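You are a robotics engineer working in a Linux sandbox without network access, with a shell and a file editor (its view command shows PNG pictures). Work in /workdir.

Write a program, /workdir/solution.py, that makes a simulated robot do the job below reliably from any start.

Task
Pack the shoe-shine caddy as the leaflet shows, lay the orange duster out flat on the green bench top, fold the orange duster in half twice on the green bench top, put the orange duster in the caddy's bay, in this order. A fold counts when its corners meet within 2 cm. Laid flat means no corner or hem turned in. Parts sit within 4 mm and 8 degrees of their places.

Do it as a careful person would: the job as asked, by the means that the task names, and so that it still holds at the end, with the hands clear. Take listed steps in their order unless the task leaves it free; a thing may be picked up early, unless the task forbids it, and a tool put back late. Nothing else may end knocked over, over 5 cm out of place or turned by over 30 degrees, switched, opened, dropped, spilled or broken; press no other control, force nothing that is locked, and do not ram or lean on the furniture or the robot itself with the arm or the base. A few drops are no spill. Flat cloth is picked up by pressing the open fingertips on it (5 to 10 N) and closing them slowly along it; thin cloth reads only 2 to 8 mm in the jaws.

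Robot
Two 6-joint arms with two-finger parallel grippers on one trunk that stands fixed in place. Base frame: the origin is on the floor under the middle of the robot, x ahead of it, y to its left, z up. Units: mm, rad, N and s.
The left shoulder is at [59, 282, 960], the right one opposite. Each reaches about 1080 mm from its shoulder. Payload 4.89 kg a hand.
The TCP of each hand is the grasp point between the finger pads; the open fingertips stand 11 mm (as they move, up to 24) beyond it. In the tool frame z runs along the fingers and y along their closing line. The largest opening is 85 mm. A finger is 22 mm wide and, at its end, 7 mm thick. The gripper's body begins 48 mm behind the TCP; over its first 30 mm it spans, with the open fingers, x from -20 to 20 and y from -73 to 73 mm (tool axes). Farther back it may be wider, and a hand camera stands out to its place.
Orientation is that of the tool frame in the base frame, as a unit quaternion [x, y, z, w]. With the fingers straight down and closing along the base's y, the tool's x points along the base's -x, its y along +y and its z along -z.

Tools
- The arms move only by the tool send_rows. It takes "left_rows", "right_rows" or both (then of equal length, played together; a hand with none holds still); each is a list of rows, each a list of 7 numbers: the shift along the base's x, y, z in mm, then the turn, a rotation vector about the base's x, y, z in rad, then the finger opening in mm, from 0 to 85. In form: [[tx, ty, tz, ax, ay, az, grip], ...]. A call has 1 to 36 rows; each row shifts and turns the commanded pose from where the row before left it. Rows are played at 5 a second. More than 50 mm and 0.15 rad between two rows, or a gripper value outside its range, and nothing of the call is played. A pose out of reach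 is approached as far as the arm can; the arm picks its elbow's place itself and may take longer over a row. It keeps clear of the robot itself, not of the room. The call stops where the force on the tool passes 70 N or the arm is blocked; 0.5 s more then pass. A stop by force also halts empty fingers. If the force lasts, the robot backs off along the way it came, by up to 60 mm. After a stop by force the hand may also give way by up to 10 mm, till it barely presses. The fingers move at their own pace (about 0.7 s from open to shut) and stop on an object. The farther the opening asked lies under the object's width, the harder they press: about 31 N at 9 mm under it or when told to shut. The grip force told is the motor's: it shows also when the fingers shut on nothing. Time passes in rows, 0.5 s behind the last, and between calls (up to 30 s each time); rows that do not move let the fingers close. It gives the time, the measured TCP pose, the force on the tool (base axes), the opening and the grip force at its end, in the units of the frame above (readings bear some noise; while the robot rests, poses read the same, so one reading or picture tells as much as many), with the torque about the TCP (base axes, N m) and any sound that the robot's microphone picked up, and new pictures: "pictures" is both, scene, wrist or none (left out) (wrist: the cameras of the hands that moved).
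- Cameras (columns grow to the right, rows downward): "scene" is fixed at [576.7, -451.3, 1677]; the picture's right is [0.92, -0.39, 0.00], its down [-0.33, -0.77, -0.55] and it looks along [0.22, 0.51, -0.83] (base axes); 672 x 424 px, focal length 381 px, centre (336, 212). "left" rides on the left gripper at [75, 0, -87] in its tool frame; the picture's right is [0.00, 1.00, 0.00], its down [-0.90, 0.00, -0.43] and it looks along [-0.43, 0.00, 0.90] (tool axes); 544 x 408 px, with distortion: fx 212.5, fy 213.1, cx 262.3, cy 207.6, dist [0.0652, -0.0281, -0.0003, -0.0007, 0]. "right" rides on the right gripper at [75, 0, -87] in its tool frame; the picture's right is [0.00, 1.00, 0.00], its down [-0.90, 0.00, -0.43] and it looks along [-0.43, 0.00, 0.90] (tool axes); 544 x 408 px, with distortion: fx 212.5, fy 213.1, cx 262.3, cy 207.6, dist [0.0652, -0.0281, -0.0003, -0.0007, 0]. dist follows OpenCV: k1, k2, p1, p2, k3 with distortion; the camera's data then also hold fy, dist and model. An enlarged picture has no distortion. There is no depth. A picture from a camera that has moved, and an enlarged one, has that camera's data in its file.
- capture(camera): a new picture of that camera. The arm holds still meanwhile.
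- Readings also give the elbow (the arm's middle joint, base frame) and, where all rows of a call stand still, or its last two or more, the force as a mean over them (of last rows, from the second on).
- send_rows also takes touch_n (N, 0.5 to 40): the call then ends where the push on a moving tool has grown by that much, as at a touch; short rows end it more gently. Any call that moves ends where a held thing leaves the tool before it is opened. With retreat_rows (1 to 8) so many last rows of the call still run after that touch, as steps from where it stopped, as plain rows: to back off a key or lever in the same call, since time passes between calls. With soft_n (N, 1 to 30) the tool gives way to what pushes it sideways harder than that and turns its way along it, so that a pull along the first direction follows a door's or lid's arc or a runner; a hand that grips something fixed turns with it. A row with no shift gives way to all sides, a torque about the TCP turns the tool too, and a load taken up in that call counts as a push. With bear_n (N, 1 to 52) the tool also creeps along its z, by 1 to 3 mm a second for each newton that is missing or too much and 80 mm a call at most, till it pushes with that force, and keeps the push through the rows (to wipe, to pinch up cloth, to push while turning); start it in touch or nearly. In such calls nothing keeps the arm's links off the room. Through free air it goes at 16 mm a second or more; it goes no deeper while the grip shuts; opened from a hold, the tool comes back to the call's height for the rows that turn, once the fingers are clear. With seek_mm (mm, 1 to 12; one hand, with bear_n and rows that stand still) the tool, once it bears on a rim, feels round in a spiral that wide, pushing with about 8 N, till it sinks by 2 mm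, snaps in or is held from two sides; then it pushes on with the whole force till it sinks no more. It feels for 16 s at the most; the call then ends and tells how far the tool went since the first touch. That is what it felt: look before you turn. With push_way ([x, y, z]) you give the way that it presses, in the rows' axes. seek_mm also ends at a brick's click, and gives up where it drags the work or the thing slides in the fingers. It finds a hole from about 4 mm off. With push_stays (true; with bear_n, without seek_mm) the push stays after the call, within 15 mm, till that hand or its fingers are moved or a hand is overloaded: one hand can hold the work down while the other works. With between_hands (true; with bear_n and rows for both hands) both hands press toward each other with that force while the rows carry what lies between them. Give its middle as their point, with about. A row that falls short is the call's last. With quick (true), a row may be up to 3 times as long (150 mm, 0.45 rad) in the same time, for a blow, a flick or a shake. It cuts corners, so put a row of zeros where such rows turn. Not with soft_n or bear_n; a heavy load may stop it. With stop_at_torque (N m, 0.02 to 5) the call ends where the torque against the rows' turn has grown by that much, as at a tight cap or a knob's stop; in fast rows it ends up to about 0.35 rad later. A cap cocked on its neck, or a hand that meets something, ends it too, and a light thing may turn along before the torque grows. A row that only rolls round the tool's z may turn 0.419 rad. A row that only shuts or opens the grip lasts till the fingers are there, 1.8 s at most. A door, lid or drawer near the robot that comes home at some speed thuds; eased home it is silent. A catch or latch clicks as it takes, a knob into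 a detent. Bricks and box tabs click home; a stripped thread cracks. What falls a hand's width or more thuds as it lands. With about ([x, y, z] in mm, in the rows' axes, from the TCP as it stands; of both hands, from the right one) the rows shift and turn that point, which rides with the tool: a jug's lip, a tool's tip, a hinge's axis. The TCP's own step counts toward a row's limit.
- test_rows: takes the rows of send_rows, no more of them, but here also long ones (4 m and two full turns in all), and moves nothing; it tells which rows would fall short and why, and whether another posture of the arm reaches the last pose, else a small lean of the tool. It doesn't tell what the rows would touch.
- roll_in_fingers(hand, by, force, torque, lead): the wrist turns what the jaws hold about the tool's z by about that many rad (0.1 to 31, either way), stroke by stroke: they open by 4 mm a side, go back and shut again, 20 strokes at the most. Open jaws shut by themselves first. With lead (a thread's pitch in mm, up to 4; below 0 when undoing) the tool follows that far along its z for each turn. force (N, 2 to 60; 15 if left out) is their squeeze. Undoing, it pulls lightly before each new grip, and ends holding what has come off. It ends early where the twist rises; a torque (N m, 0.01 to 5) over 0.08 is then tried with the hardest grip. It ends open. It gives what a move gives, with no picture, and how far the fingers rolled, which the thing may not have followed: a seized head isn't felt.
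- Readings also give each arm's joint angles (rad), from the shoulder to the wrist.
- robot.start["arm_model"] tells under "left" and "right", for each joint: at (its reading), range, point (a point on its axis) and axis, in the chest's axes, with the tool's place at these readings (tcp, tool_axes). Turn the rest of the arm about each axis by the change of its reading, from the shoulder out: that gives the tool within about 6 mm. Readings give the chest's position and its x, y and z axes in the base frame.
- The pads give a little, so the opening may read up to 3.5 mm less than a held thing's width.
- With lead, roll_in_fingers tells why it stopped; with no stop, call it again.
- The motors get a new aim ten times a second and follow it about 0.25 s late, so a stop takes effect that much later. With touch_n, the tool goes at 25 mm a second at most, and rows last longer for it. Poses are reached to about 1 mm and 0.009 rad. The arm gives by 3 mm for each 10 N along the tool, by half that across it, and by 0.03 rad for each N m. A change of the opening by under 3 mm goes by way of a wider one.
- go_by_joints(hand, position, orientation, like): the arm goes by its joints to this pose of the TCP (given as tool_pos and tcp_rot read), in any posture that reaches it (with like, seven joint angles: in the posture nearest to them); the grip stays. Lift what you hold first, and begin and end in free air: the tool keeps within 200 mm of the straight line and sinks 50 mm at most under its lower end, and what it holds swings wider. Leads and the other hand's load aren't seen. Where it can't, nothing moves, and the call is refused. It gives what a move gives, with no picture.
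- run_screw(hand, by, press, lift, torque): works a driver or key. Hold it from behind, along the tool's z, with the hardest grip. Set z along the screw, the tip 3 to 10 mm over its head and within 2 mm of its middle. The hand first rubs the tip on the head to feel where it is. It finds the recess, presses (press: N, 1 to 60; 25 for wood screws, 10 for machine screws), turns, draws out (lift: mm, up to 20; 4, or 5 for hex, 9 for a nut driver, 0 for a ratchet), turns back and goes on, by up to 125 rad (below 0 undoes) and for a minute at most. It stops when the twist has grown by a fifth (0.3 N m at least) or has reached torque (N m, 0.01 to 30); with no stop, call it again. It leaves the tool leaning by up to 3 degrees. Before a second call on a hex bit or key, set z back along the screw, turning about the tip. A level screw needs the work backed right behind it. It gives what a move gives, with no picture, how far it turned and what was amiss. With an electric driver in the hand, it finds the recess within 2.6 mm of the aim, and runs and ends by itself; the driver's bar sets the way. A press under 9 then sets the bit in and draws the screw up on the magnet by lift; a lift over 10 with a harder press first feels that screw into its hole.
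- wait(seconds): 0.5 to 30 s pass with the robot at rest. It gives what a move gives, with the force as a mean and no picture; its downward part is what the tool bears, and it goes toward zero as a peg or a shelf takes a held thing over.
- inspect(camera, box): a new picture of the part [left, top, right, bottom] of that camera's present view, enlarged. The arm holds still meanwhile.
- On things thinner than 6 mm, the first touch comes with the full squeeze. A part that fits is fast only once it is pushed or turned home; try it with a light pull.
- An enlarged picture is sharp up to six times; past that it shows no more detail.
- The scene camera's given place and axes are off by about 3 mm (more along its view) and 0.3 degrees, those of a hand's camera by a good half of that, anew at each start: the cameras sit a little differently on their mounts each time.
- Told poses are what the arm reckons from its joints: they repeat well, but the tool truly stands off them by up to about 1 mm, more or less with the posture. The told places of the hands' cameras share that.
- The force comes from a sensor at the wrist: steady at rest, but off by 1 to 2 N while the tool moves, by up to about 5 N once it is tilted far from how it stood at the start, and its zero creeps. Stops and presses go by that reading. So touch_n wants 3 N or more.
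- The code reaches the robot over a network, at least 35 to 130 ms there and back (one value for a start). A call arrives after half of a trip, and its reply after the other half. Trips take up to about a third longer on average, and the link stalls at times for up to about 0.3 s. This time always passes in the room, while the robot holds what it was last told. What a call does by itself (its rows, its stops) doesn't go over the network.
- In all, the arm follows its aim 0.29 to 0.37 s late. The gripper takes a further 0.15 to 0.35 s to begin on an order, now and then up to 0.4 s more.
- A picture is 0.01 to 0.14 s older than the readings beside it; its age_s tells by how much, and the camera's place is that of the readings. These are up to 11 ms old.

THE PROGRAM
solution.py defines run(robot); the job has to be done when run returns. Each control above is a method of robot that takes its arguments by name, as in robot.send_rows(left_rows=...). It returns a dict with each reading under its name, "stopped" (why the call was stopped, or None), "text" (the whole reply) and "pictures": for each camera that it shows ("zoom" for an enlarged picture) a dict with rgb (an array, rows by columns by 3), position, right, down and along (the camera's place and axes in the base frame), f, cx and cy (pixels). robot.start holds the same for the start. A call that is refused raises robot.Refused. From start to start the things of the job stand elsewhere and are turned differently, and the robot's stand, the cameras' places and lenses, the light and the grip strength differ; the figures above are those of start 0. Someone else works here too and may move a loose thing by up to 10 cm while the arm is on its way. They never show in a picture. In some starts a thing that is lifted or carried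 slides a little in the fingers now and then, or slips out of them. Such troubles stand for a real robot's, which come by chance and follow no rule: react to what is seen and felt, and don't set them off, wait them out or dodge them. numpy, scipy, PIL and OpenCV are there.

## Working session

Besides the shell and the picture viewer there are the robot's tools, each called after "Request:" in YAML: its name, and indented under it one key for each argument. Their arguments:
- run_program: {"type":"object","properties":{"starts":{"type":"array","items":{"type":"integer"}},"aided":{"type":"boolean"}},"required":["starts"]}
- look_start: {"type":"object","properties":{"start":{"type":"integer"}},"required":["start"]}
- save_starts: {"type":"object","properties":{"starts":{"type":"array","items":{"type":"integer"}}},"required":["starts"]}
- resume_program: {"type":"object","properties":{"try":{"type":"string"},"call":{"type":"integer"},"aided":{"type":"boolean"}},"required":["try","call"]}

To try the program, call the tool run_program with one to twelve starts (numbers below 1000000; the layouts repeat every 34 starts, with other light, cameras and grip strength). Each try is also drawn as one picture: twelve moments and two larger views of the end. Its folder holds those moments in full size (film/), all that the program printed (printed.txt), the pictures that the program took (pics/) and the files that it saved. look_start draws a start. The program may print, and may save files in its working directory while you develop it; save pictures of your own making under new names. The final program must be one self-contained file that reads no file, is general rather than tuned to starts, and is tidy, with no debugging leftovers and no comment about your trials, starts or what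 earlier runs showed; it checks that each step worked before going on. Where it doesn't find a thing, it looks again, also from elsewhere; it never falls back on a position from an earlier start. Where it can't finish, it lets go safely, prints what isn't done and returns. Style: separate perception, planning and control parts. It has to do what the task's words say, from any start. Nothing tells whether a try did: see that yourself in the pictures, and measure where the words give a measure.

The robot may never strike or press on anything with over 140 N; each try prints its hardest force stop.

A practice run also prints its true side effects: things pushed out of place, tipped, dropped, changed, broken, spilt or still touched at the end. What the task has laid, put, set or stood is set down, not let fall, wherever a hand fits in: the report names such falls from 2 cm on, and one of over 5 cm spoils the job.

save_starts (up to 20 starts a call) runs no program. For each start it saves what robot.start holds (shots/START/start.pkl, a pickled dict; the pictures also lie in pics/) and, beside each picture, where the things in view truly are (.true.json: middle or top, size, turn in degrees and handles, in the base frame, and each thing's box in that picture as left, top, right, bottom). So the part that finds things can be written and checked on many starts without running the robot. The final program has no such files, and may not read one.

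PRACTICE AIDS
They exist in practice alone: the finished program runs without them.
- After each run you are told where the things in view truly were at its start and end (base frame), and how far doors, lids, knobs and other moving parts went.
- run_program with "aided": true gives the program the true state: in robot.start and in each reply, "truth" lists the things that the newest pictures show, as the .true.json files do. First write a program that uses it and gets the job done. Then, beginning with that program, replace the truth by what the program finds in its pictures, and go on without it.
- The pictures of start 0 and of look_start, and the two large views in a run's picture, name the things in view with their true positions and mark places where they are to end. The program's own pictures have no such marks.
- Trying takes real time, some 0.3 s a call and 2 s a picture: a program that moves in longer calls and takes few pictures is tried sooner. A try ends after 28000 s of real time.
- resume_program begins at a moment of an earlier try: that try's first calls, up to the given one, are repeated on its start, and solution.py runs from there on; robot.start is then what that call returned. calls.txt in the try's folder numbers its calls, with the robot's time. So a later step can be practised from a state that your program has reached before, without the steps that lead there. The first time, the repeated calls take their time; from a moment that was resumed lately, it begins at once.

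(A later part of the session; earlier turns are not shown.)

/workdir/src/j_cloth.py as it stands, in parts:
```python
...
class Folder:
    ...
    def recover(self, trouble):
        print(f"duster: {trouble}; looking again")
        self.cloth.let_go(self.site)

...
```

Request:
run_program:
  starts: [273,274,275,276,277,278,279,281,282,283,286,289]
  aided: true

```text
start 273: the program ran to its end; ended at 695 s after 294 calls; force stops 0; side effects: none; picture: runs/110_start273/film.png
truly, at the start (base frame, mm): black wax tin middle [676.0, -276.0, 753.0], turned 169.0 degrees; brown wax tin middle [339.0, -584.0, 753.0], turned 58.0 degrees; cream wax tin middle [659.0, -384.0, 753.0], turned 124.0 degrees; black dauber middle [540.0, -263.0, 768.0], turned -1.0 degrees; brown dauber middle [447.0, -262.0, 768.0], turned -107.0 degrees; cream dauber middle [614.0, -275.0, 768.0], turned 22.0 degrees; blue cream pot middle [555.0, -454.0, 763.0], turned -143.0 degrees; red cream pot middle [333.0, -419.0, 763.0], turned -132.0 degrees; black buffing brush middle [359.0, -298.0, 758.0], turned 46.0 degrees; brown buffing brush middle [423.0, -402.0, 758.0], turned 7.0 degrees; orange duster middle [448.0, 146.0, 758.0], its own corners [[555.0, 169.0, 784.0], [494.0, 78.0, 742.0], [459.0, 97.0, 761.0], [400.0, 258.0, 747.0]], 30% lying open; green bench top top [630.0, 0.0, 740.0], turned -90.0 degrees; caddy's bay top [402.0, -110.0, 752.0], turned -90.0 degrees; shoe-shine caddy middle [495.0, -110.0, 758.0], turned -90.0 degrees; leaflet middle [841.0, -81.0, 873.0], turned -87.0 degrees
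truly, at the end (base frame, mm): black wax tin middle [676.0, -276.0, 753.0], turned 169.0 degrees; brown wax tin middle [339.0, -584.0, 753.0], turned 58.0 degrees; cream wax tin middle [659.0, -384.0, 753.0], turned 124.0 degrees; black dauber middle [540.0, -263.0, 768.0], turned -1.0 degrees; brown dauber middle [447.0, -262.0, 768.0], turned -107.0 degrees; cream dauber middle [614.0, -275.0, 768.0], turned 22.0 degrees; blue cream pot middle [555.0, -454.0, 763.0], turned -143.0 degrees; red cream pot middle [333.0, -419.0, 763.0], turned -132.0 degrees; black buffing brush middle [359.0, -298.0, 758.0], turned 46.0 degrees; brown buffing brush middle [423.0, -402.0, 758.0], turned 7.0 degrees; orange duster middle [471.0, 281.0, 758.0], its own corners [[419.0, 293.0, 760.0], [460.0, 327.0, 741.0], [492.0, 351.0, 753.0], [508.0, 288.0, 784.0]], 19% lying open; green bench top top [630.0, 0.0, 740.0], turned -90.0 degrees; caddy's bay top [402.0, -110.0, 752.0], turned -90.0 degrees

start 274: the program ran to its end; ended at 779 s after 321 calls; force stops 1, the hardest at 88 N; side effects: none; picture: runs/110_start274/film.png
truly, at the start (base frame, mm): black wax tin middle [794.0, -361.0, 753.0], turned -137.0 degrees; brown wax tin middle [656.0, -253.0, 753.0], turned -10.0 degrees; cream wax tin middle [1048.0, -280.0, 753.0], turned -107.0 degrees; black dauber middle [892.0, -260.0, 768.0], turned 122.0 degrees; brown dauber middle [695.0, -320.0, 768.0], turned 143.0 degrees; cream dauber middle [676.0, -435.0, 768.0], turned 160.0 degrees; blue cream pot middle [750.0, -489.0, 763.0], turned -116.0 degrees; red cream pot middle [625.0, -330.0, 763.0], turned 87.0 degrees; black buffing brush middle [774.0, -265.0, 758.0], turned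 3.0 degrees; brown buffing brush middle [920.0, -412.0, 758.0], turned 37.0 degrees; orange duster middle [789.0, 240.0, 755.0], its own corners [[868.0, 308.0, 745.0], [863.0, 229.0, 741.0], [800.0, 120.0, 774.0], [672.0, 299.0, 745.0]], 37% lying open; green bench top top [930.0, 100.0, 740.0], turned -90.0 degrees; caddy's bay top [702.0, -10.0, 752.0], turned -90.0 degrees; shoe-shine caddy middle [795.0, -10.0, 758.0], turned -90.0 degrees
truly, at the end (base frame, mm): black wax tin middle [794.0, -361.0, 753.0], turned -137.0 degrees; brown wax tin middle [656.0, -253.0, 753.0], turned -10.0 degrees; cream wax tin middle [1048.0, -280.0, 753.0], turned -107.0 degrees; black dauber middle [892.0, -260.0, 768.0], turned 122.0 degrees; brown dauber middle [695.0, -320.0, 768.0], turned 143.0 degrees; cream dauber middle [676.0, -435.0, 768.0], turned 160.0 degrees; blue cream pot middle [750.0, -489.0, 763.0], turned -116.0 degrees; red cream pot middle [625.0, -330.0, 763.0], turned 87.0 degrees; black buffing brush middle [774.0, -265.0, 758.0], turned 3.0 degrees; brown buffing brush middle [920.0, -412.0, 758.0], turned 37.0 degrees; orange duster middle [718.0, 330.0, 750.0], its own corners [[618.0, 311.0, 742.0], [621.0, 334.0, 755.0], [640.0, 348.0, 782.0], [795.0, 442.0, 764.0]], 31% lying open; green bench top top [930.0, 100.0, 740.0], turned -90.0 degrees; caddy's bay top [702.0, -10.0, 752.0], turned -90.0 degrees

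start 275: the program ran to its end; ended at 518 s after 221 calls; force stops 2, the hardest at 83 N; side effects: none; picture: runs/110_start275/film.png
truly, at the start (base frame, mm): black wax tin middle [530.0, -331.0, 753.0], turned -113.0 degrees; brown wax tin middle [489.0, -243.0, 753.0], turned -152.0 degrees; cream wax tin middle [780.0, -351.0, 753.0], turned -39.0 degrees; black dauber middle [509.0, -400.0, 768.0], turned -33.0 degrees; brown dauber middle [599.0, -345.0, 768.0], turned 76.0 degrees; cream dauber middle [649.0, -281.0, 768.0], turned -24.0 degrees; blue cream pot middle [873.0, -359.0, 763.0], turned 9.0 degrees; red cream pot middle [530.0, -493.0, 763.0], turned 97.0 degrees; black buffing brush middle [811.0, -261.0, 758.0], turned 173.0 degrees; brown buffing brush middle [662.0, -497.0, 758.0], turned 102.0 degrees; orange duster middle [575.0, 272.0, 760.0], its own corners [[664.0, 312.0, 752.0], [645.0, 230.0, 742.0], [611.0, 240.0, 766.0], [478.0, 357.0, 741.0]], 28% lying open; green bench top top [780.0, 50.0, 740.0], turned -90.0 degrees; caddy's bay top [552.0, -60.0, 752.0], turned -90.0 degrees; shoe-shine caddy middle [645.0, -60.0, 758.0], turned -90.0 degrees
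truly, at the end (base frame, mm): black wax tin middle [530.0, -331.0, 753.0], turned -113.0 degrees; brown wax tin middle [489.0, -243.0, 753.0], turned -152.0 degrees; cream wax tin middle [780.0, -351.0, 753.0], turned -39.0 degrees; black dauber middle [509.0, -400.0, 768.0], turned -33.0 degrees; brown dauber middle [599.0, -345.0, 768.0], turned 76.0 degrees; cream dauber middle [649.0, -281.0, 768.0], turned -24.0 degrees; blue cream pot middle [873.0, -359.0, 763.0], turned 9.0 degrees; red cream pot middle [530.0, -493.0, 763.0], turned 97.0 degrees; black buffing brush middle [811.0, -261.0, 758.0], turned 173.0 degrees; brown buffing brush middle [662.0, -497.0, 758.0], turned 102.0 degrees; orange duster middle [466.0, 491.0, 744.0], its own corners [[398.0, 558.0, 737.0], [394.0, 534.0, 748.0], [393.0, 532.0, 754.0], [402.0, 554.0, 725.0]], 28% lying open; green bench top top [780.0, 50.0, 740.0], turned -90.0 degrees; caddy's bay top [552.0, -60.0, 752.0], turned -90.0 degrees

start 276: the program ran to its end; ended at 658 s after 283 calls; force stops 0; side effects: none; picture: runs/110_start276/film.png
truly, at the start (base frame, mm): black wax tin middle [537.0, -234.0, 753.0], turned -76.0 degrees; brown wax tin middle [432.0, -182.0, 753.0], turned -95.0 degrees; cream wax tin middle [706.0, -188.0, 753.0], turned -79.0 degrees; black dauber middle [473.0, -276.0, 768.0], turned 114.0 degrees; brown dauber middle [429.0, -257.0, 768.0], turned 0.0 degrees; cream dauber middle [871.0, -229.0, 768.0], turned 145.0 degrees; blue cream pot middle [538.0, -308.0, 763.0], turned 33.0 degrees; red cream pot middle [456.0, -363.0, 763.0], turned -6.0 degrees; black buffing brush middle [798.0, -309.0, 758.0], turned -176.0 degrees; brown buffing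 brush middle [572.0, -427.0, 758.0], turned 36.0 degrees; orange duster middle [626.0, 339.0, 758.0], its own corners [[654.0, 450.0, 741.0], [696.0, 309.0, 748.0], [659.0, 290.0, 766.0], [533.0, 413.0, 746.0]], 30% lying open; green bench top top [730.0, 100.0, 740.0], turned -90.0 degrees; caddy's bay top [502.0, -10.0, 752.0], turned -90.0 degrees; shoe-shine caddy middle [595.0, -10.0, 758.0], turned -90.0 degrees; leaflet middle [926.0, 59.0, 873.0], turned -85.0 degrees
truly, at the end (base frame, mm): black wax tin middle [537.0, -234.0, 753.0], turned -76.0 degrees; brown wax tin middle [432.0, -182.0, 753.0], turned -95.0 degrees; cream wax tin middle [706.0, -188.0, 753.0], turned -79.0 degrees; black dauber middle [473.0, -276.0, 768.0], turned 114.0 degrees; brown dauber middle [429.0, -257.0, 768.0], turned 0.0 degrees; cream dauber middle [871.0, -229.0, 768.0], turned 145.0 degrees; blue cream pot middle [538.0, -308.0, 763.0], turned 33.0 degrees; red cream pot middle [456.0, -363.0, 763.0], turned -6.0 degrees; black buffing brush middle [798.0, -309.0, 758.0], turned -176.0 degrees; brown buffing brush middle [572.0, -427.0, 758.0], turned 36.0 degrees; orange duster middle [491.0, 307.0, 743.0], its own corners [[474.0, 457.0, 751.0], [435.0, 436.0, 741.0], [408.0, 184.0, 756.0], [409.0, 192.0, 755.0]], 52% lying open; green bench top top [730.0, 100.0, 740.0], turned -90.0 degrees; caddy's bay top [502.0, -10.0, 752.0], turned -90.0 degrees

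start 277: the program ran to its end; ended at 705 s after 306 calls; force stops 0; side effects: none; picture: runs/110_start277/film.png
truly, at the start (base frame, mm): black wax tin middle [740.0, -289.0, 753.0], turned 111.0 degrees; brown wax tin middle [632.0, -232.0, 753.0], turned 25.0 degrees; cream wax tin middle [611.0, -493.0, 753.0], turned 99.0 degrees; black dauber middle [674.0, -337.0, 768.0], turned 60.0 degrees; brown dauber middle [763.0, -493.0, 768.0], turned -91.0 degrees; cream dauber middle [735.0, -379.0, 768.0], turned -154.0 degrees; blue cream pot middle [852.0, -232.0, 763.0], turned 149.0 degrees; red cream pot middle [542.0, -401.0, 763.0], turned -84.0 degrees; black buffing brush middle [617.0, -370.0, 758.0], turned -85.0 degrees; brown buffing brush middle [945.0, -428.0, 758.0], turned 100.0 degrees; orange duster middle [729.0, 315.0, 752.0], its own corners [[827.0, 404.0, 741.0], [786.0, 267.0, 741.0], [663.0, 199.0, 750.0], [670.0, 431.0, 745.0]], 44% lying open; green bench top top [880.0, 50.0, 740.0], turned -90.0 degrees; caddy's bay top [652.0, -60.0, 752.0], turned -90.0 degrees; shoe-shine caddy middle [745.0, -60.0, 758.0], turned -90.0 degrees
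truly, at the end (base frame, mm): black wax tin middle [740.0, -289.0, 753.0], turned 111.0 degrees; brown wax tin middle [632.0, -232.0, 753.0], turned 25.0 degrees; cream wax tin middle [611.0, -493.0, 753.0], turned 99.0 degrees; black dauber middle [674.0, -337.0, 768.0], turned 60.0 degrees; brown dauber middle [763.0, -493.0, 768.0], turned -91.0 degrees; cream dauber middle [735.0, -379.0, 768.0], turned -154.0 degrees; blue cream pot middle [852.0, -232.0, 763.0], turned 149.0 degrees; red cream pot middle [542.0, -401.0, 763.0], turned -84.0 degrees; black buffing brush middle [617.0, -370.0, 758.0], turned -85.0 degrees; brown buffing brush middle [945.0, -428.0, 758.0], turned 100.0 degrees; orange duster middle [770.0, 300.0, 751.0], its own corners [[768.0, 334.0, 742.0], [899.0, 339.0, 758.0], [877.0, 211.0, 741.0], [658.0, 296.0, 756.0]], 46% lying open; green bench top top [880.0, 50.0, 740.0], turned -90.0 degrees; caddy's bay top [652.0, -60.0, 752.0], turned -90.0 degrees

start 278: the program ran to its end; ended at 654 s after 262 calls; force stops 0; side effects: none; picture: runs/110_start278/film.png
truly, at the start (base frame, mm): black wax tin middle [541.0, -407.0, 753.0], turned 0.0 degrees; brown wax tin middle [321.0, -197.0, 753.0], turned -96.0 degrees; cream wax tin middle [453.0, -200.0, 753.0], turned 91.0 degrees; black dauber middle [378.0, -348.0, 768.0], turned -117.0 degrees; brown dauber middle [462.0, -143.0, 768.0], turned 77.0 degrees; cream dauber middle [436.0, -319.0, 768.0], turned -95.0 degrees; blue cream pot middle [248.0, -230.0, 763.0], turned 117.0 degrees; red cream pot middle [378.0, -288.0, 763.0], turned 116.0 degrees; black buffing brush middle [673.0, -194.0, 758.0], turned -9.0 degrees; brown buffing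 brush middle [601.0, -296.0, 758.0], turned 10.0 degrees; orange duster middle [396.0, 398.0, 759.0], its own corners [[453.0, 488.0, 749.0], [436.0, 341.0, 742.0], [419.0, 346.0, 741.0], [330.0, 493.0, 741.0]], 26% lying open; green bench top top [580.0, 150.0, 740.0], turned -90.0 degrees; caddy's bay top [352.0, 40.0, 752.0], turned -90.0 degrees; shoe-shine caddy middle [445.0, 40.0, 758.0], turned -90.0 degrees; leaflet middle [798.0, 157.0, 873.0], turned -91.0 degrees
truly, at the end (base frame, mm): black wax tin middle [541.0, -407.0, 753.0], turned 0.0 degrees; brown wax tin middle [321.0, -197.0, 753.0], turned -96.0 degrees; cream wax tin middle [453.0, -200.0, 753.0], turned 91.0 degrees; black dauber middle [378.0, -348.0, 768.0], turned -117.0 degrees; brown dauber middle [462.0, -143.0, 768.0], turned 77.0 degrees; cream dauber middle [436.0, -319.0, 768.0], turned -95.0 degrees; blue cream pot middle [248.0, -230.0, 763.0], turned 117.0 degrees; red cream pot middle [378.0, -288.0, 763.0], turned 116.0 degrees; black buffing brush middle [673.0, -194.0, 758.0], turned -9.0 degrees; brown buffing brush middle [601.0, -296.0, 758.0], turned 10.0 degrees; orange duster middle [433.0, 407.0, 745.0], its own corners [[347.0, 242.0, 742.0], [353.0, 488.0, 756.0], [602.0, 514.0, 756.0], [343.0, 472.0, 764.0]], 47% lying open; green bench top top [580.0, 150.0, 740.0], turned -90.0 degrees; caddy's bay top [352.0, 40.0, 752.0], turned -90.0 degrees; leaflet middle [798.0, 157.0, 873.0], turned -91.0 degrees

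start 279: the program ran to its end; ended at 745 s after 304 calls; force stops 0; side effects: none; picture: runs/110_start279/film.png
truly, at the start (base frame, mm): black wax tin middle [837.0, -463.0, 753.0], turned -159.0 degrees; brown wax tin middle [562.0, -347.0, 753.0], turned -112.0 degrees; cream wax tin middle [734.0, -257.0, 753.0], turned 116.0 degrees; black dauber middle [832.0, -368.0, 768.0], turned 126.0 degrees; brown dauber middle [545.0, -481.0, 768.0], turned -160.0 degrees; cream dauber middle [617.0, -239.0, 768.0], turned 125.0 degrees; blue cream pot middle [700.0, -455.0, 763.0], turned 93.0 degrees; red cream pot middle [539.0, -425.0, 763.0], turned 82.0 degrees; black buffing brush middle [821.0, -282.0, 758.0], turned -71.0 degrees; brown buffing brush middle [895.0, -339.0, 758.0], turned -90.0 degrees; orange duster middle [666.0, 180.0, 759.0], its own corners [[754.0, 208.0, 745.0], [728.0, 146.0, 742.0], [691.0, 134.0, 754.0], [583.0, 270.0, 750.0]], 30% lying open; green bench top top [830.0, 50.0, 740.0], turned -90.0 degrees; caddy's bay top [602.0, -60.0, 752.0], turned -90.0 degrees; shoe-shine caddy middle [695.0, -60.0, 758.0], turned -90.0 degrees; leaflet middle [1037.0, -129.0, 873.0], turned -87.0 degrees
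truly, at the end (base frame, mm): black wax tin middle [837.0, -463.0, 753.0], turned -159.0 degrees; brown wax tin middle [562.0, -347.0, 753.0], turned -112.0 degrees; cream wax tin middle [734.0, -257.0, 753.0], turned 116.0 degrees; black dauber middle [832.0, -368.0, 768.0], turned 126.0 degrees; brown dauber middle [545.0, -481.0, 768.0], turned -160.0 degrees; cream dauber middle [617.0, -239.0, 768.0], turned 125.0 degrees; blue cream pot middle [700.0, -455.0, 763.0], turned 93.0 degrees; red cream pot middle [539.0, -425.0, 763.0], turned 82.0 degrees; black buffing brush middle [821.0, -282.0, 758.0], turned -71.0 degrees; brown buffing brush middle [895.0, -339.0, 758.0], turned -90.0 degrees; orange duster middle [661.0, 351.0, 746.0], its own corners [[786.0, 438.0, 741.0], [718.0, 454.0, 741.0], [630.0, 232.0, 742.0], [657.0, 204.0, 741.0]], 57% lying open; green bench top top [830.0, 50.0, 740.0], turned -90.0 degrees; caddy's bay top [602.0, -60.0, 752.0], turned -90.0 degrees

start 281: the program ran to its end; ended at 730 s after 300 calls; force stops 0; side effects: none; picture: runs/110_start281/film.png
truly, at the start (base frame, mm): black wax tin middle [546.0, -185.0, 753.0], turned -19.0 degrees; brown wax tin middle [401.0, -226.0, 753.0], turned -3.0 degrees; black dauber middle [556.0, -292.0, 768.0], turned -146.0 degrees; brown dauber middle [363.0, -470.0, 768.0], turned 45.0 degrees; cream dauber middle [355.0, -418.0, 768.0], turned 136.0 degrees; blue cream pot middle [501.0, -452.0, 763.0], turned -22.0 degrees; red cream pot middle [304.0, -349.0, 763.0], turned -15.0 degrees; black buffing brush middle [659.0, -194.0, 758.0], turned 90.0 degrees; brown buffing brush middle [658.0, -368.0, 758.0], turned 150.0 degrees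; orange duster middle [512.0, 253.0, 758.0], its own corners [[578.0, 351.0, 768.0], [575.0, 195.0, 741.0], [539.0, 190.0, 741.0], [408.0, 297.0, 755.0]], 29% lying open; green bench top top [630.0, 100.0, 740.0], turned -90.0 degrees; caddy's bay top [402.0, -10.0, 752.0], turned -90.0 degrees; leaflet middle [839.0, -85.0, 873.0], turned -80.0 degrees; shoe-shine caddy middle [495.0, -10.0, 758.0], turned -90.0 degrees
truly, at the end (base frame, mm): black wax tin middle [546.0, -185.0, 753.0], turned -19.0 degrees; brown wax tin middle [401.0, -226.0, 753.0], turned -3.0 degrees; cream wax tin middle [392.0, -348.0, 753.0], turned -175.0 degrees; black dauber middle [556.0, -292.0, 768.0], turned -146.0 degrees; brown dauber middle [363.0, -470.0, 768.0], turned 45.0 degrees; cream dauber middle [355.0, -418.0, 768.0], turned 136.0 degrees; blue cream pot middle [501.0, -452.0, 763.0], turned -22.0 degrees; red cream pot middle [304.0, -349.0, 763.0], turned -15.0 degrees; black buffing brush middle [659.0, -194.0, 758.0], turned 90.0 degrees; brown buffing brush middle [658.0, -368.0, 758.0], turned 150.0 degrees; orange duster middle [506.0, 438.0, 744.0], its own corners [[464.0, 520.0, 743.0], [470.0, 509.0, 757.0], [460.0, 509.0, 758.0], [464.0, 516.0, 741.0]], 27% lying open; green bench top top [630.0, 100.0, 740.0], turned -90.0 degrees; caddy's bay top [402.0, -10.0, 752.0], turned -90.0 degrees

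start 282: the program ran to its end; ended at 745 s after 310 calls; force stops 1, the hardest at 96 N; side effects: none; picture: runs/110_start282/film.png
truly, at the start (base frame, mm): black wax tin middle [805.0, -442.0, 753.0], turned 154.0 degrees; brown wax tin middle [693.0, -393.0, 753.0], turned 144.0 degrees; cream wax tin middle [698.0, -171.0, 753.0], turned 87.0 degrees; black dauber middle [673.0, -299.0, 768.0], turned 36.0 degrees; brown dauber middle [614.0, -182.0, 768.0], turned 89.0 degrees; cream dauber middle [884.0, -365.0, 768.0], turned 140.0 degrees; blue cream pot middle [558.0, -225.0, 763.0], turned -58.0 degrees; red cream pot middle [620.0, -315.0, 763.0], turned -85.0 degrees; black buffing brush middle [796.0, -202.0, 758.0], turned -148.0 degrees; brown buffing brush middle [771.0, -302.0, 758.0], turned -15.0 degrees; orange duster middle [631.0, 310.0, 759.0], its own corners [[711.0, 373.0, 754.0], [700.0, 288.0, 753.0], [634.0, 184.0, 744.0], [522.0, 362.0, 748.0]], 34% lying open; green bench top top [830.0, 100.0, 740.0], turned -90.0 degrees; caddy's bay top [602.0, -10.0, 752.0], turned -90.0 degrees; shoe-shine caddy middle [695.0, -10.0, 758.0], turned -90.0 degrees
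truly, at the end (base frame, mm): black wax tin middle [805.0, -442.0, 753.0], turned 154.0 degrees; brown wax tin middle [693.0, -393.0, 753.0], turned 144.0 degrees; cream wax tin middle [698.0, -171.0, 753.0], turned 87.0 degrees; black dauber middle [673.0, -299.0, 768.0], turned 36.0 degrees; brown dauber middle [614.0, -182.0, 768.0], turned 89.0 degrees; cream dauber middle [884.0, -365.0, 768.0], turned 140.0 degrees; blue cream pot middle [558.0, -225.0, 763.0], turned -58.0 degrees; red cream pot middle [620.0, -315.0, 763.0], turned -85.0 degrees; black buffing brush middle [796.0, -202.0, 758.0], turned -148.0 degrees; brown buffing brush middle [771.0, -302.0, 758.0], turned -15.0 degrees; orange duster middle [681.0, 405.0, 742.0], its own corners [[570.0, 300.0, 741.0], [664.0, 549.0, 743.0], [673.0, 554.0, 743.0], [579.0, 308.0, 754.0]], 51% lying open; green bench top top [830.0, 100.0, 740.0], turned -90.0 degrees; caddy's bay top [602.0, -10.0, 752.0], turned -90.0 degrees

start 283: the program ran to its end; ended at 710 s after 282 calls; force stops 0; side effects: none; picture: runs/110_start283/film.png
truly, at the start (base frame, mm): black wax tin middle [813.0, -287.0, 753.0], turned 88.0 degrees; brown wax tin middle [756.0, -409.0, 753.0], turned 71.0 degrees; cream wax tin middle [889.0, -453.0, 753.0], turned 163.0 degrees; black dauber middle [678.0, -552.0, 768.0], turned 163.0 degrees; brown dauber middle [677.0, -342.0, 768.0], turned -52.0 degrees; cream dauber middle [713.0, -487.0, 768.0], turned 85.0 degrees; blue cream pot middle [837.0, -375.0, 763.0], turned -173.0 degrees; red cream pot middle [761.0, -508.0, 763.0], turned 84.0 degrees; black buffing brush middle [949.0, -285.0, 758.0], turned 31.0 degrees; brown buffing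 brush middle [1066.0, -384.0, 758.0], turned 42.0 degrees; orange duster middle [775.0, 155.0, 757.0], its own corners [[875.0, 199.0, 761.0], [830.0, 110.0, 745.0], [753.0, 41.0, 746.0], [697.0, 244.0, 748.0]], 33% lying open; green bench top top [980.0, 0.0, 740.0], turned -90.0 degrees; caddy's bay top [752.0, -110.0, 752.0], turned -90.0 degrees
truly, at the end (base frame, mm): black wax tin middle [813.0, -287.0, 753.0], turned 88.0 degrees; brown wax tin middle [756.0, -409.0, 753.0], turned 71.0 degrees; cream wax tin middle [889.0, -453.0, 753.0], turned 163.0 degrees; black dauber middle [678.0, -552.0, 768.0], turned 163.0 degrees; brown dauber middle [677.0, -342.0, 768.0], turned -52.0 degrees; cream dauber middle [713.0, -487.0, 768.0], turned 85.0 degrees; blue cream pot middle [837.0, -375.0, 763.0], turned -173.0 degrees; red cream pot middle [761.0, -508.0, 763.0], turned 84.0 degrees; black buffing brush middle [949.0, -285.0, 758.0], turned 31.0 degrees; brown buffing brush middle [1066.0, -384.0, 758.0], turned 42.0 degrees; orange duster middle [760.0, 255.0, 743.0], its own corners [[670.0, 132.0, 744.0], [724.0, 401.0, 752.0], [728.0, 396.0, 748.0], [677.0, 136.0, 756.0]], 52% lying open; caddy's bay top [752.0, -110.0, 752.0], turned -90.0 degrees

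start 286: the program ran to its end; ended at 614 s after 265 calls; force stops 1, the hardest at 70 N; side effects: none; picture: runs/110_start286/film.png
truly, at the start (base frame, mm): black wax tin middle [772.0, -451.0, 753.0], turned 7.0 degrees; brown wax tin middle [766.0, -220.0, 753.0], turned 71.0 degrees; cream wax tin middle [607.0, -198.0, 753.0], turned 31.0 degrees; black dauber middle [727.0, -289.0, 768.0], turned -101.0 degrees; brown dauber middle [872.0, -284.0, 768.0], turned -83.0 degrees; cream dauber middle [853.0, -212.0, 768.0], turned -161.0 degrees; blue cream pot middle [654.0, -440.0, 763.0], turned -34.0 degrees; red cream pot middle [627.0, -353.0, 763.0], turned -97.0 degrees; black buffing brush middle [611.0, -279.0, 758.0], turned -179.0 degrees; brown buffing brush middle [828.0, -356.0, 758.0], turned 14.0 degrees; orange duster middle [736.0, 262.0, 757.0], its own corners [[823.0, 265.0, 753.0], [790.0, 205.0, 742.0], [697.0, 153.0, 743.0], [683.0, 374.0, 747.0]], 36% lying open; green bench top top [880.0, 100.0, 740.0], turned -90.0 degrees; caddy's bay top [652.0, -10.0, 752.0], turned -90.0 degrees; shoe-shine caddy middle [745.0, -10.0, 758.0], turned -90.0 degrees
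truly, at the end (base frame, mm): black wax tin middle [772.0, -451.0, 753.0], turned 7.0 degrees; brown wax tin middle [766.0, -220.0, 753.0], turned 71.0 degrees; cream wax tin middle [607.0, -198.0, 753.0], turned 31.0 degrees; black dauber middle [727.0, -289.0, 768.0], turned -101.0 degrees; brown dauber middle [872.0, -284.0, 768.0], turned -83.0 degrees; cream dauber middle [853.0, -212.0, 768.0], turned -161.0 degrees; blue cream pot middle [654.0, -440.0, 763.0], turned -34.0 degrees; red cream pot middle [627.0, -353.0, 763.0], turned -97.0 degrees; black buffing brush middle [611.0, -279.0, 758.0], turned -179.0 degrees; brown buffing brush middle [828.0, -356.0, 758.0], turned 14.0 degrees; orange duster middle [675.0, 473.0, 753.0], its own corners [[609.0, 524.0, 745.0], [754.0, 478.0, 741.0], [600.0, 315.0, 741.0], [712.0, 466.0, 742.0]], 28% lying open; green bench top top [880.0, 100.0, 740.0], turned -90.0 degrees; caddy's bay top [652.0, -10.0, 752.0], turned -90.0 degrees

start 289: the program ran to its end; ended at 644 s after 269 calls; force stops 0; side effects: none; picture: runs/110_start289/film.png
truly, at the start (base frame, mm): black wax tin middle [788.0, -189.0, 753.0], turned -91.0 degrees; brown wax tin middle [492.0, -172.0, 753.0], turned -100.0 degrees; cream wax tin middle [705.0, -433.0, 753.0], turned -45.0 degrees; black dauber middle [604.0, -352.0, 768.0], turned 59.0 degrees; brown dauber middle [745.0, -245.0, 768.0], turned -77.0 degrees; cream dauber middle [588.0, -115.0, 768.0], turned 63.0 degrees; blue cream pot middle [563.0, -262.0, 763.0], turned -155.0 degrees; red cream pot middle [525.0, -343.0, 763.0], turned 104.0 degrees; black buffing brush middle [691.0, -193.0, 758.0], turned 89.0 degrees; brown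 buffing brush middle [814.0, -319.0, 758.0], turned 42.0 degrees; orange duster middle [651.0, 388.0, 758.0], its own corners [[688.0, 499.0, 741.0], [722.0, 341.0, 742.0], [685.0, 342.0, 741.0], [564.0, 459.0, 741.0]], 27% lying open; green bench top top [780.0, 150.0, 740.0], turned -90.0 degrees; caddy's bay top [552.0, 40.0, 752.0], turned -90.0 degrees; shoe-shine caddy middle [645.0, 40.0, 758.0], turned -90.0 degrees
truly, at the end (base frame, mm): black wax tin middle [788.0, -189.0, 753.0], turned -91.0 degrees; brown wax tin middle [492.0, -172.0, 753.0], turned -100.0 degrees; cream wax tin middle [705.0, -433.0, 753.0], turned -45.0 degrees; black dauber middle [604.0, -352.0, 768.0], turned 59.0 degrees; brown dauber middle [745.0, -245.0, 768.0], turned -77.0 degrees; cream dauber middle [588.0, -115.0, 768.0], turned 63.0 degrees; blue cream pot middle [563.0, -262.0, 763.0], turned -155.0 degrees; red cream pot middle [525.0, -343.0, 763.0], turned 104.0 degrees; black buffing brush middle [691.0, -193.0, 758.0], turned 89.0 degrees; brown buffing brush middle [814.0, -319.0, 758.0], turned 42.0 degrees; orange duster middle [612.0, 474.0, 750.0], its own corners [[701.0, 503.0, 741.0], [633.0, 548.0, 758.0], [708.0, 378.0, 752.0], [496.0, 377.0, 765.0]], 40% lying open; green bench top top [780.0, 150.0, 740.0], turned -90.0 degrees; caddy's bay top [552.0, 40.0, 752.0], turned -90.0 degrees
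```

```bash
cd /workdir; for d in runs/110_*; do echo "== $d $(head -1 $d/dev.txt | cut -c1-18)"; grep "^FOLD\|^PUSHED\|^SCOOPED\|^STOWED\|^FLAT\|^DONE\|drawn\|GAVE\|Error\|duster:" $d/dev.txt | sed 's/, /,/g; s/; looking again//; s/SPREAD/S/' | cut -c1-170; done
```

```text
== runs/110_start273 bench [630.   0.] 
FLAT
FOLD1 [22,0,13] [-11,2,21] [-6,-5,15] True
FOLD1 [9,0,13] [2,0,14] [-6,-5,15] True
FOLD2 [0,23,7] S 42 xy 22 [[-5,19,4],[2,-1,9],[-19,8,37]] True
FOLD2 [19,0,0] S 46 xy 24 [[-5,20,5],[1,-1,9],[-21,12,40]] True
FOLD2 [0,0,0] S 18 xy 10 [[1,-2,8],[-3,1,8],[-9,0,16]] True
PUSHED S 18 xy 9 [[1,-2,8],[-2,2,9],[-8,0,16]] turn 0.00 by [1,60] off [0,-4] 0.03 over -131 true -132 z 16
PUSHED S 26 xy 15 [[3,-7,5],[0,-6,11],[-5,-14,21]] turn -0.01 by [-173,75] off [23,-27] 0.28 over 35 true 37 z 1
duster: there is no way to the bay
GAVE UP KeyError('budget')
== runs/110_start274 bench [930. 100.] 
FLAT
FOLD1 [22,0,23] [-15,30,23] [-8,9,1] True
FOLD1 [0,0,0] [11,15,17] [-8,11,1] True
FOLD2 [0,89,0] S 135 xy 135 [[-134,-8,4],[-7,6,10],[-15,-12,16]] False
duster: it is not folded neatly
FLAT
FOLD1 [0,0,0] [-3,-4,1] [17,-13,15] True
FOLD2 [8,34,20] S 26 xy 23 [[0,0,0],[-6,3,2],[-16,16,13]] True
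FOLD2 [0,0,13] S 22 xy 20 [[0,0,0],[-6,-1,2],[-19,4,9]] True
PUSHED S 22 xy 20 [[0,0,0],[-7,-1,2],[-20,4,9]] turn 0.73 by [-159,50] off [16,9] -0.12 over 20 true 10 z 13
PUSHED S 23 xy 21 [[0,0,0],[-7,-1,2],[-20,4,10]] turn 0.12 by [-16,0] off [6,1] -0.02 over 35 true 25 z 12
duster: stopped in row 10 (left hand): the force on the tool changed by as much as was asked; the commanded pose now lies on the row's line,as far along as the tool got
GAVE UP KeyError('budget')
== runs/110_start275 bench [780.  50.] 
FLAT
FOLD1 [19,0,0] [-4,3,2] [3,-8,1] True
FOLD1 [0,0,0] [-5,-4,0] [3,-8,1] True
FOLD2 [0,19,16] S 36 xy 30 [[-4,-5,0],[-23,-2,11],[-30,0,19]] False
FOLD2 [18,14,0] S 33 xy 27 [[-3,-4,0],[-22,-2,12],[-27,-1,19]] True
FOLD2 [17,14,0] S 32 xy 27 [[-5,-5,0],[-24,-3,11],[-27,-2,17]] False
FOLD2 [0,14,0] S 31 xy 26 [[-5,-5,0],[-24,-3,10],[-26,-3,16]] True
PUSHED S 29 xy 25 [[-4,-6,0],[-22,-5,10],[-24,-6,16]] turn 0.00 by [10,59] off [-2,-6] 0.03 over -134 true -140 z 0
PUSHED S 37 xy 26 [[5,-3,12],[-19,-11,23],[-20,-12,29]] turn 0.14 by [-165,75] off [17,-15] 0.15 over 34 true 30 z -4
duster: stopped in row 9 (left hand): the force on the tool changed by as much as was asked; the commanded pose now lies on the row's line,as far along as the tool got
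GAVE UP Trouble('stopped in row 3 (left hand): the force on the tool passed its limit at 76 N (the readings are from after the stop); the commanded pose is now the measur
== runs/110_start276 bench [730. 100.] 
duster: it is not in the jaws
FLAT
FOLD1 [27,25,77] [-17,44,30] [76,-8,15] False
GAVE UP KeyError('budget')
== runs/110_start277 bench [880.  50.] 
FLAT
FOLD1 [0,0,0] [15,-23,1] [-2,6,1] True
FOLD2 [27,55,43] S 79 xy 68 [[-21,15,1],[-61,35,40],[-45,26,51]] True
FOLD2 [83,0,0] S 50 xy 50 [[-17,29,2],[-7,50,3],[20,30,33]] False
FOLD2 [0,37,0] S 57 xy 52 [[35,-12,0],[-6,24,2],[27,39,25]] False
FOLD2 [0,11,0] S 54 xy 54 [[38,-11,0],[-6,24,2],[38,17,5]] False
duster: it is not folded neatly
duster: it is not in the jaws
GAVE UP KeyError('budget')
== runs/110_start278 bench [580. 150.] 
FLAT
FOLD1 [0,0,0] [0,2,1] [-1,-2,4] True
FOLD2 [0,19,0] S 17 xy 17 [[1,-17,2],[-1,-17,4],[-5,-3,6]] True
FOLD2 [0,0,9] S 17 xy 17 [[1,-17,1],[-1,-16,3],[-4,-3,9]] True
PUSHED S 16 xy 16 [[2,-16,1],[0,-16,3],[-4,-3,9]] turn 0.00 by [0,60] off [2,-4] -0.02 over -184 true -190 z 15
PUSHED S 13 xy 9 [[-2,0,2],[-2,9,6],[-6,8,9]] turn 0.02 by [-224,75] off [20,-13] 0.09 over 27 true 21 z -2
duster: there is no way to the bay
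GAVE UP KeyError('budget')
== runs/110_start279 bench [830.  50.] 
duster: it is not in the jaws
FLAT
FOLD1 [0,0,0] [17,-1,5] [10,-6,10] False
duster: it is not folded neatly
GAVE UP KeyError('budget')
== runs/110_start281 bench [630. 100.] 
duster: it is not in the jaws
FLAT
duster: it is not in the jaws
FLAT
FOLD1 [0,0,33] [2,-3,2] [-14,-15,8] True
FOLD1 [0,0,0] [2,-3,2] [-8,-11,3] True
GAVE UP KeyError('budget')
== runs/110_start282 bench [830. 100.] 
FLAT
FOLD1 [32,0,0] [-4,11,4] [2,-2,6] True
FOLD1 [0,0,0] [0,10,2] [3,-3,6] True
FOLD2 [0,15,16] S 23 xy 20 [[-10,0,2],[-20,1,11],[-5,8,13]] True
FOLD2 [0,0,0] S 18 xy 15 [[-10,-1,2],[-15,-4,10],[-5,5,10]] True
PUSHED S 39 xy 38 [[-10,0,2],[-31,-22,7],[-17,-15,8]] turn 0.61 by [-218,100] off [25,0] -0.18 over 4 true 2 z 0
PUSHED S 38 xy 38 [[15,6,1],[32,20,6],[22,20,6]] turn 0.18 by [-25,0] off [12,3] -0.11 over 23 true 19 z -7
duster: stopped in row 9 (left hand): the force on the tool changed by as much as was asked; the commanded pose now lies on the row's line,as far along as the tool got
duster: it is not in the jaws
FLAT
GAVE UP KeyError('budget')
== runs/110_start283 bench [980.   0.] 
FLAT
FOLD1 [11,0,0] [-4,3,7] [-12,0,15] True
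FOLD2 [0,17,15] S 22 xy 21 [[4,7,1],[-2,2,2],[-16,-2,5]] True
FOLD2 [0,0,0] S 21 xy 21 [[4,6,1],[-2,2,2],[-15,-4,4]] True
PUSHED S 21 xy 21 [[3,4,2],[-3,1,3],[-16,-6,5]] turn 0.41 by [-128,50] off [12,0] -0.08 over 25 true 23 z -6
SCOOPED S 22 xy 22 l w3.8 lean 1.35 psi -0.86 depth [30,23,32,27]
    drawn S 22 xy 21 3.8
STOWED S 28 xy 28 [[-4,6,2],[-28,-2,3],[-2,7,3]] turn 0.1 low 39 wall -14 box [140,143] mis 17 top 780.0 skew 2 True
DONE
FLAT
GAVE UP KeyError('budget')
== runs/110_start286 bench [880. 100.] 
FLAT
FOLD1 [0,0,6] [4,8,3] [5,-9,3] True
FOLD2 [0,67,73] S 66 xy 50 [[-6,-3,4],[5,13,11],[-40,35,42]] True
FOLD2 [74,56,0] S 45 xy 45 [[-5,3,5],[27,30,7],[13,2,13]] True
FOLD2 [13,31,0] S 89 xy 89 [[-4,2,3],[71,42,6],[15,3,10]] False
FOLD2 [0,0,26] S 105 xy 104 [[-4,1,2],[15,3,11],[76,59,12]] False
duster: it is not folded neatly
duster: it is not in the jaws
duster: stopped in row 6 (left hand): the force on the tool passed its limit at 70 N (the readings are from after the stop); the commanded pose is now the measured one
GAVE UP KeyError('budget')
== runs/110_start289 bench [780. 150.] 
duster: it is not in the jaws
FLAT
FOLD1 [0,0,9] [6,9,17] [-14,-6,17] True
FOLD2 [0,18,15] S 31 xy 30 [[-13,3,3],[-9,-14,5],[-29,-9,10]] False
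FOLD2 [0,9,0] S 34 xy 32 [[-13,3,3],[-9,-14,5],[-29,-16,12]] True
PUSHED S 34 xy 33 [[-8,-15,3],[-12,1,5],[-27,-19,11]] turn 0.74 by [-172,50] off [4,9] -0.11 over 32 true 35 z -4
SCOOPED S 33 xy 33 l w4.1 lean 1.35 psi -0.65 depth [33,27,20,28]
    drawn S 33 xy 33 4.1
STOWED S 34 xy 32 [[-7,-11,2],[-10,-4,3],[-30,-12,9]] turn -0.1 low 34 wall -7 box [139,146] mis 6 top 777.0 skew 0 True
DONE
GAVE UP KeyError('budget')
```

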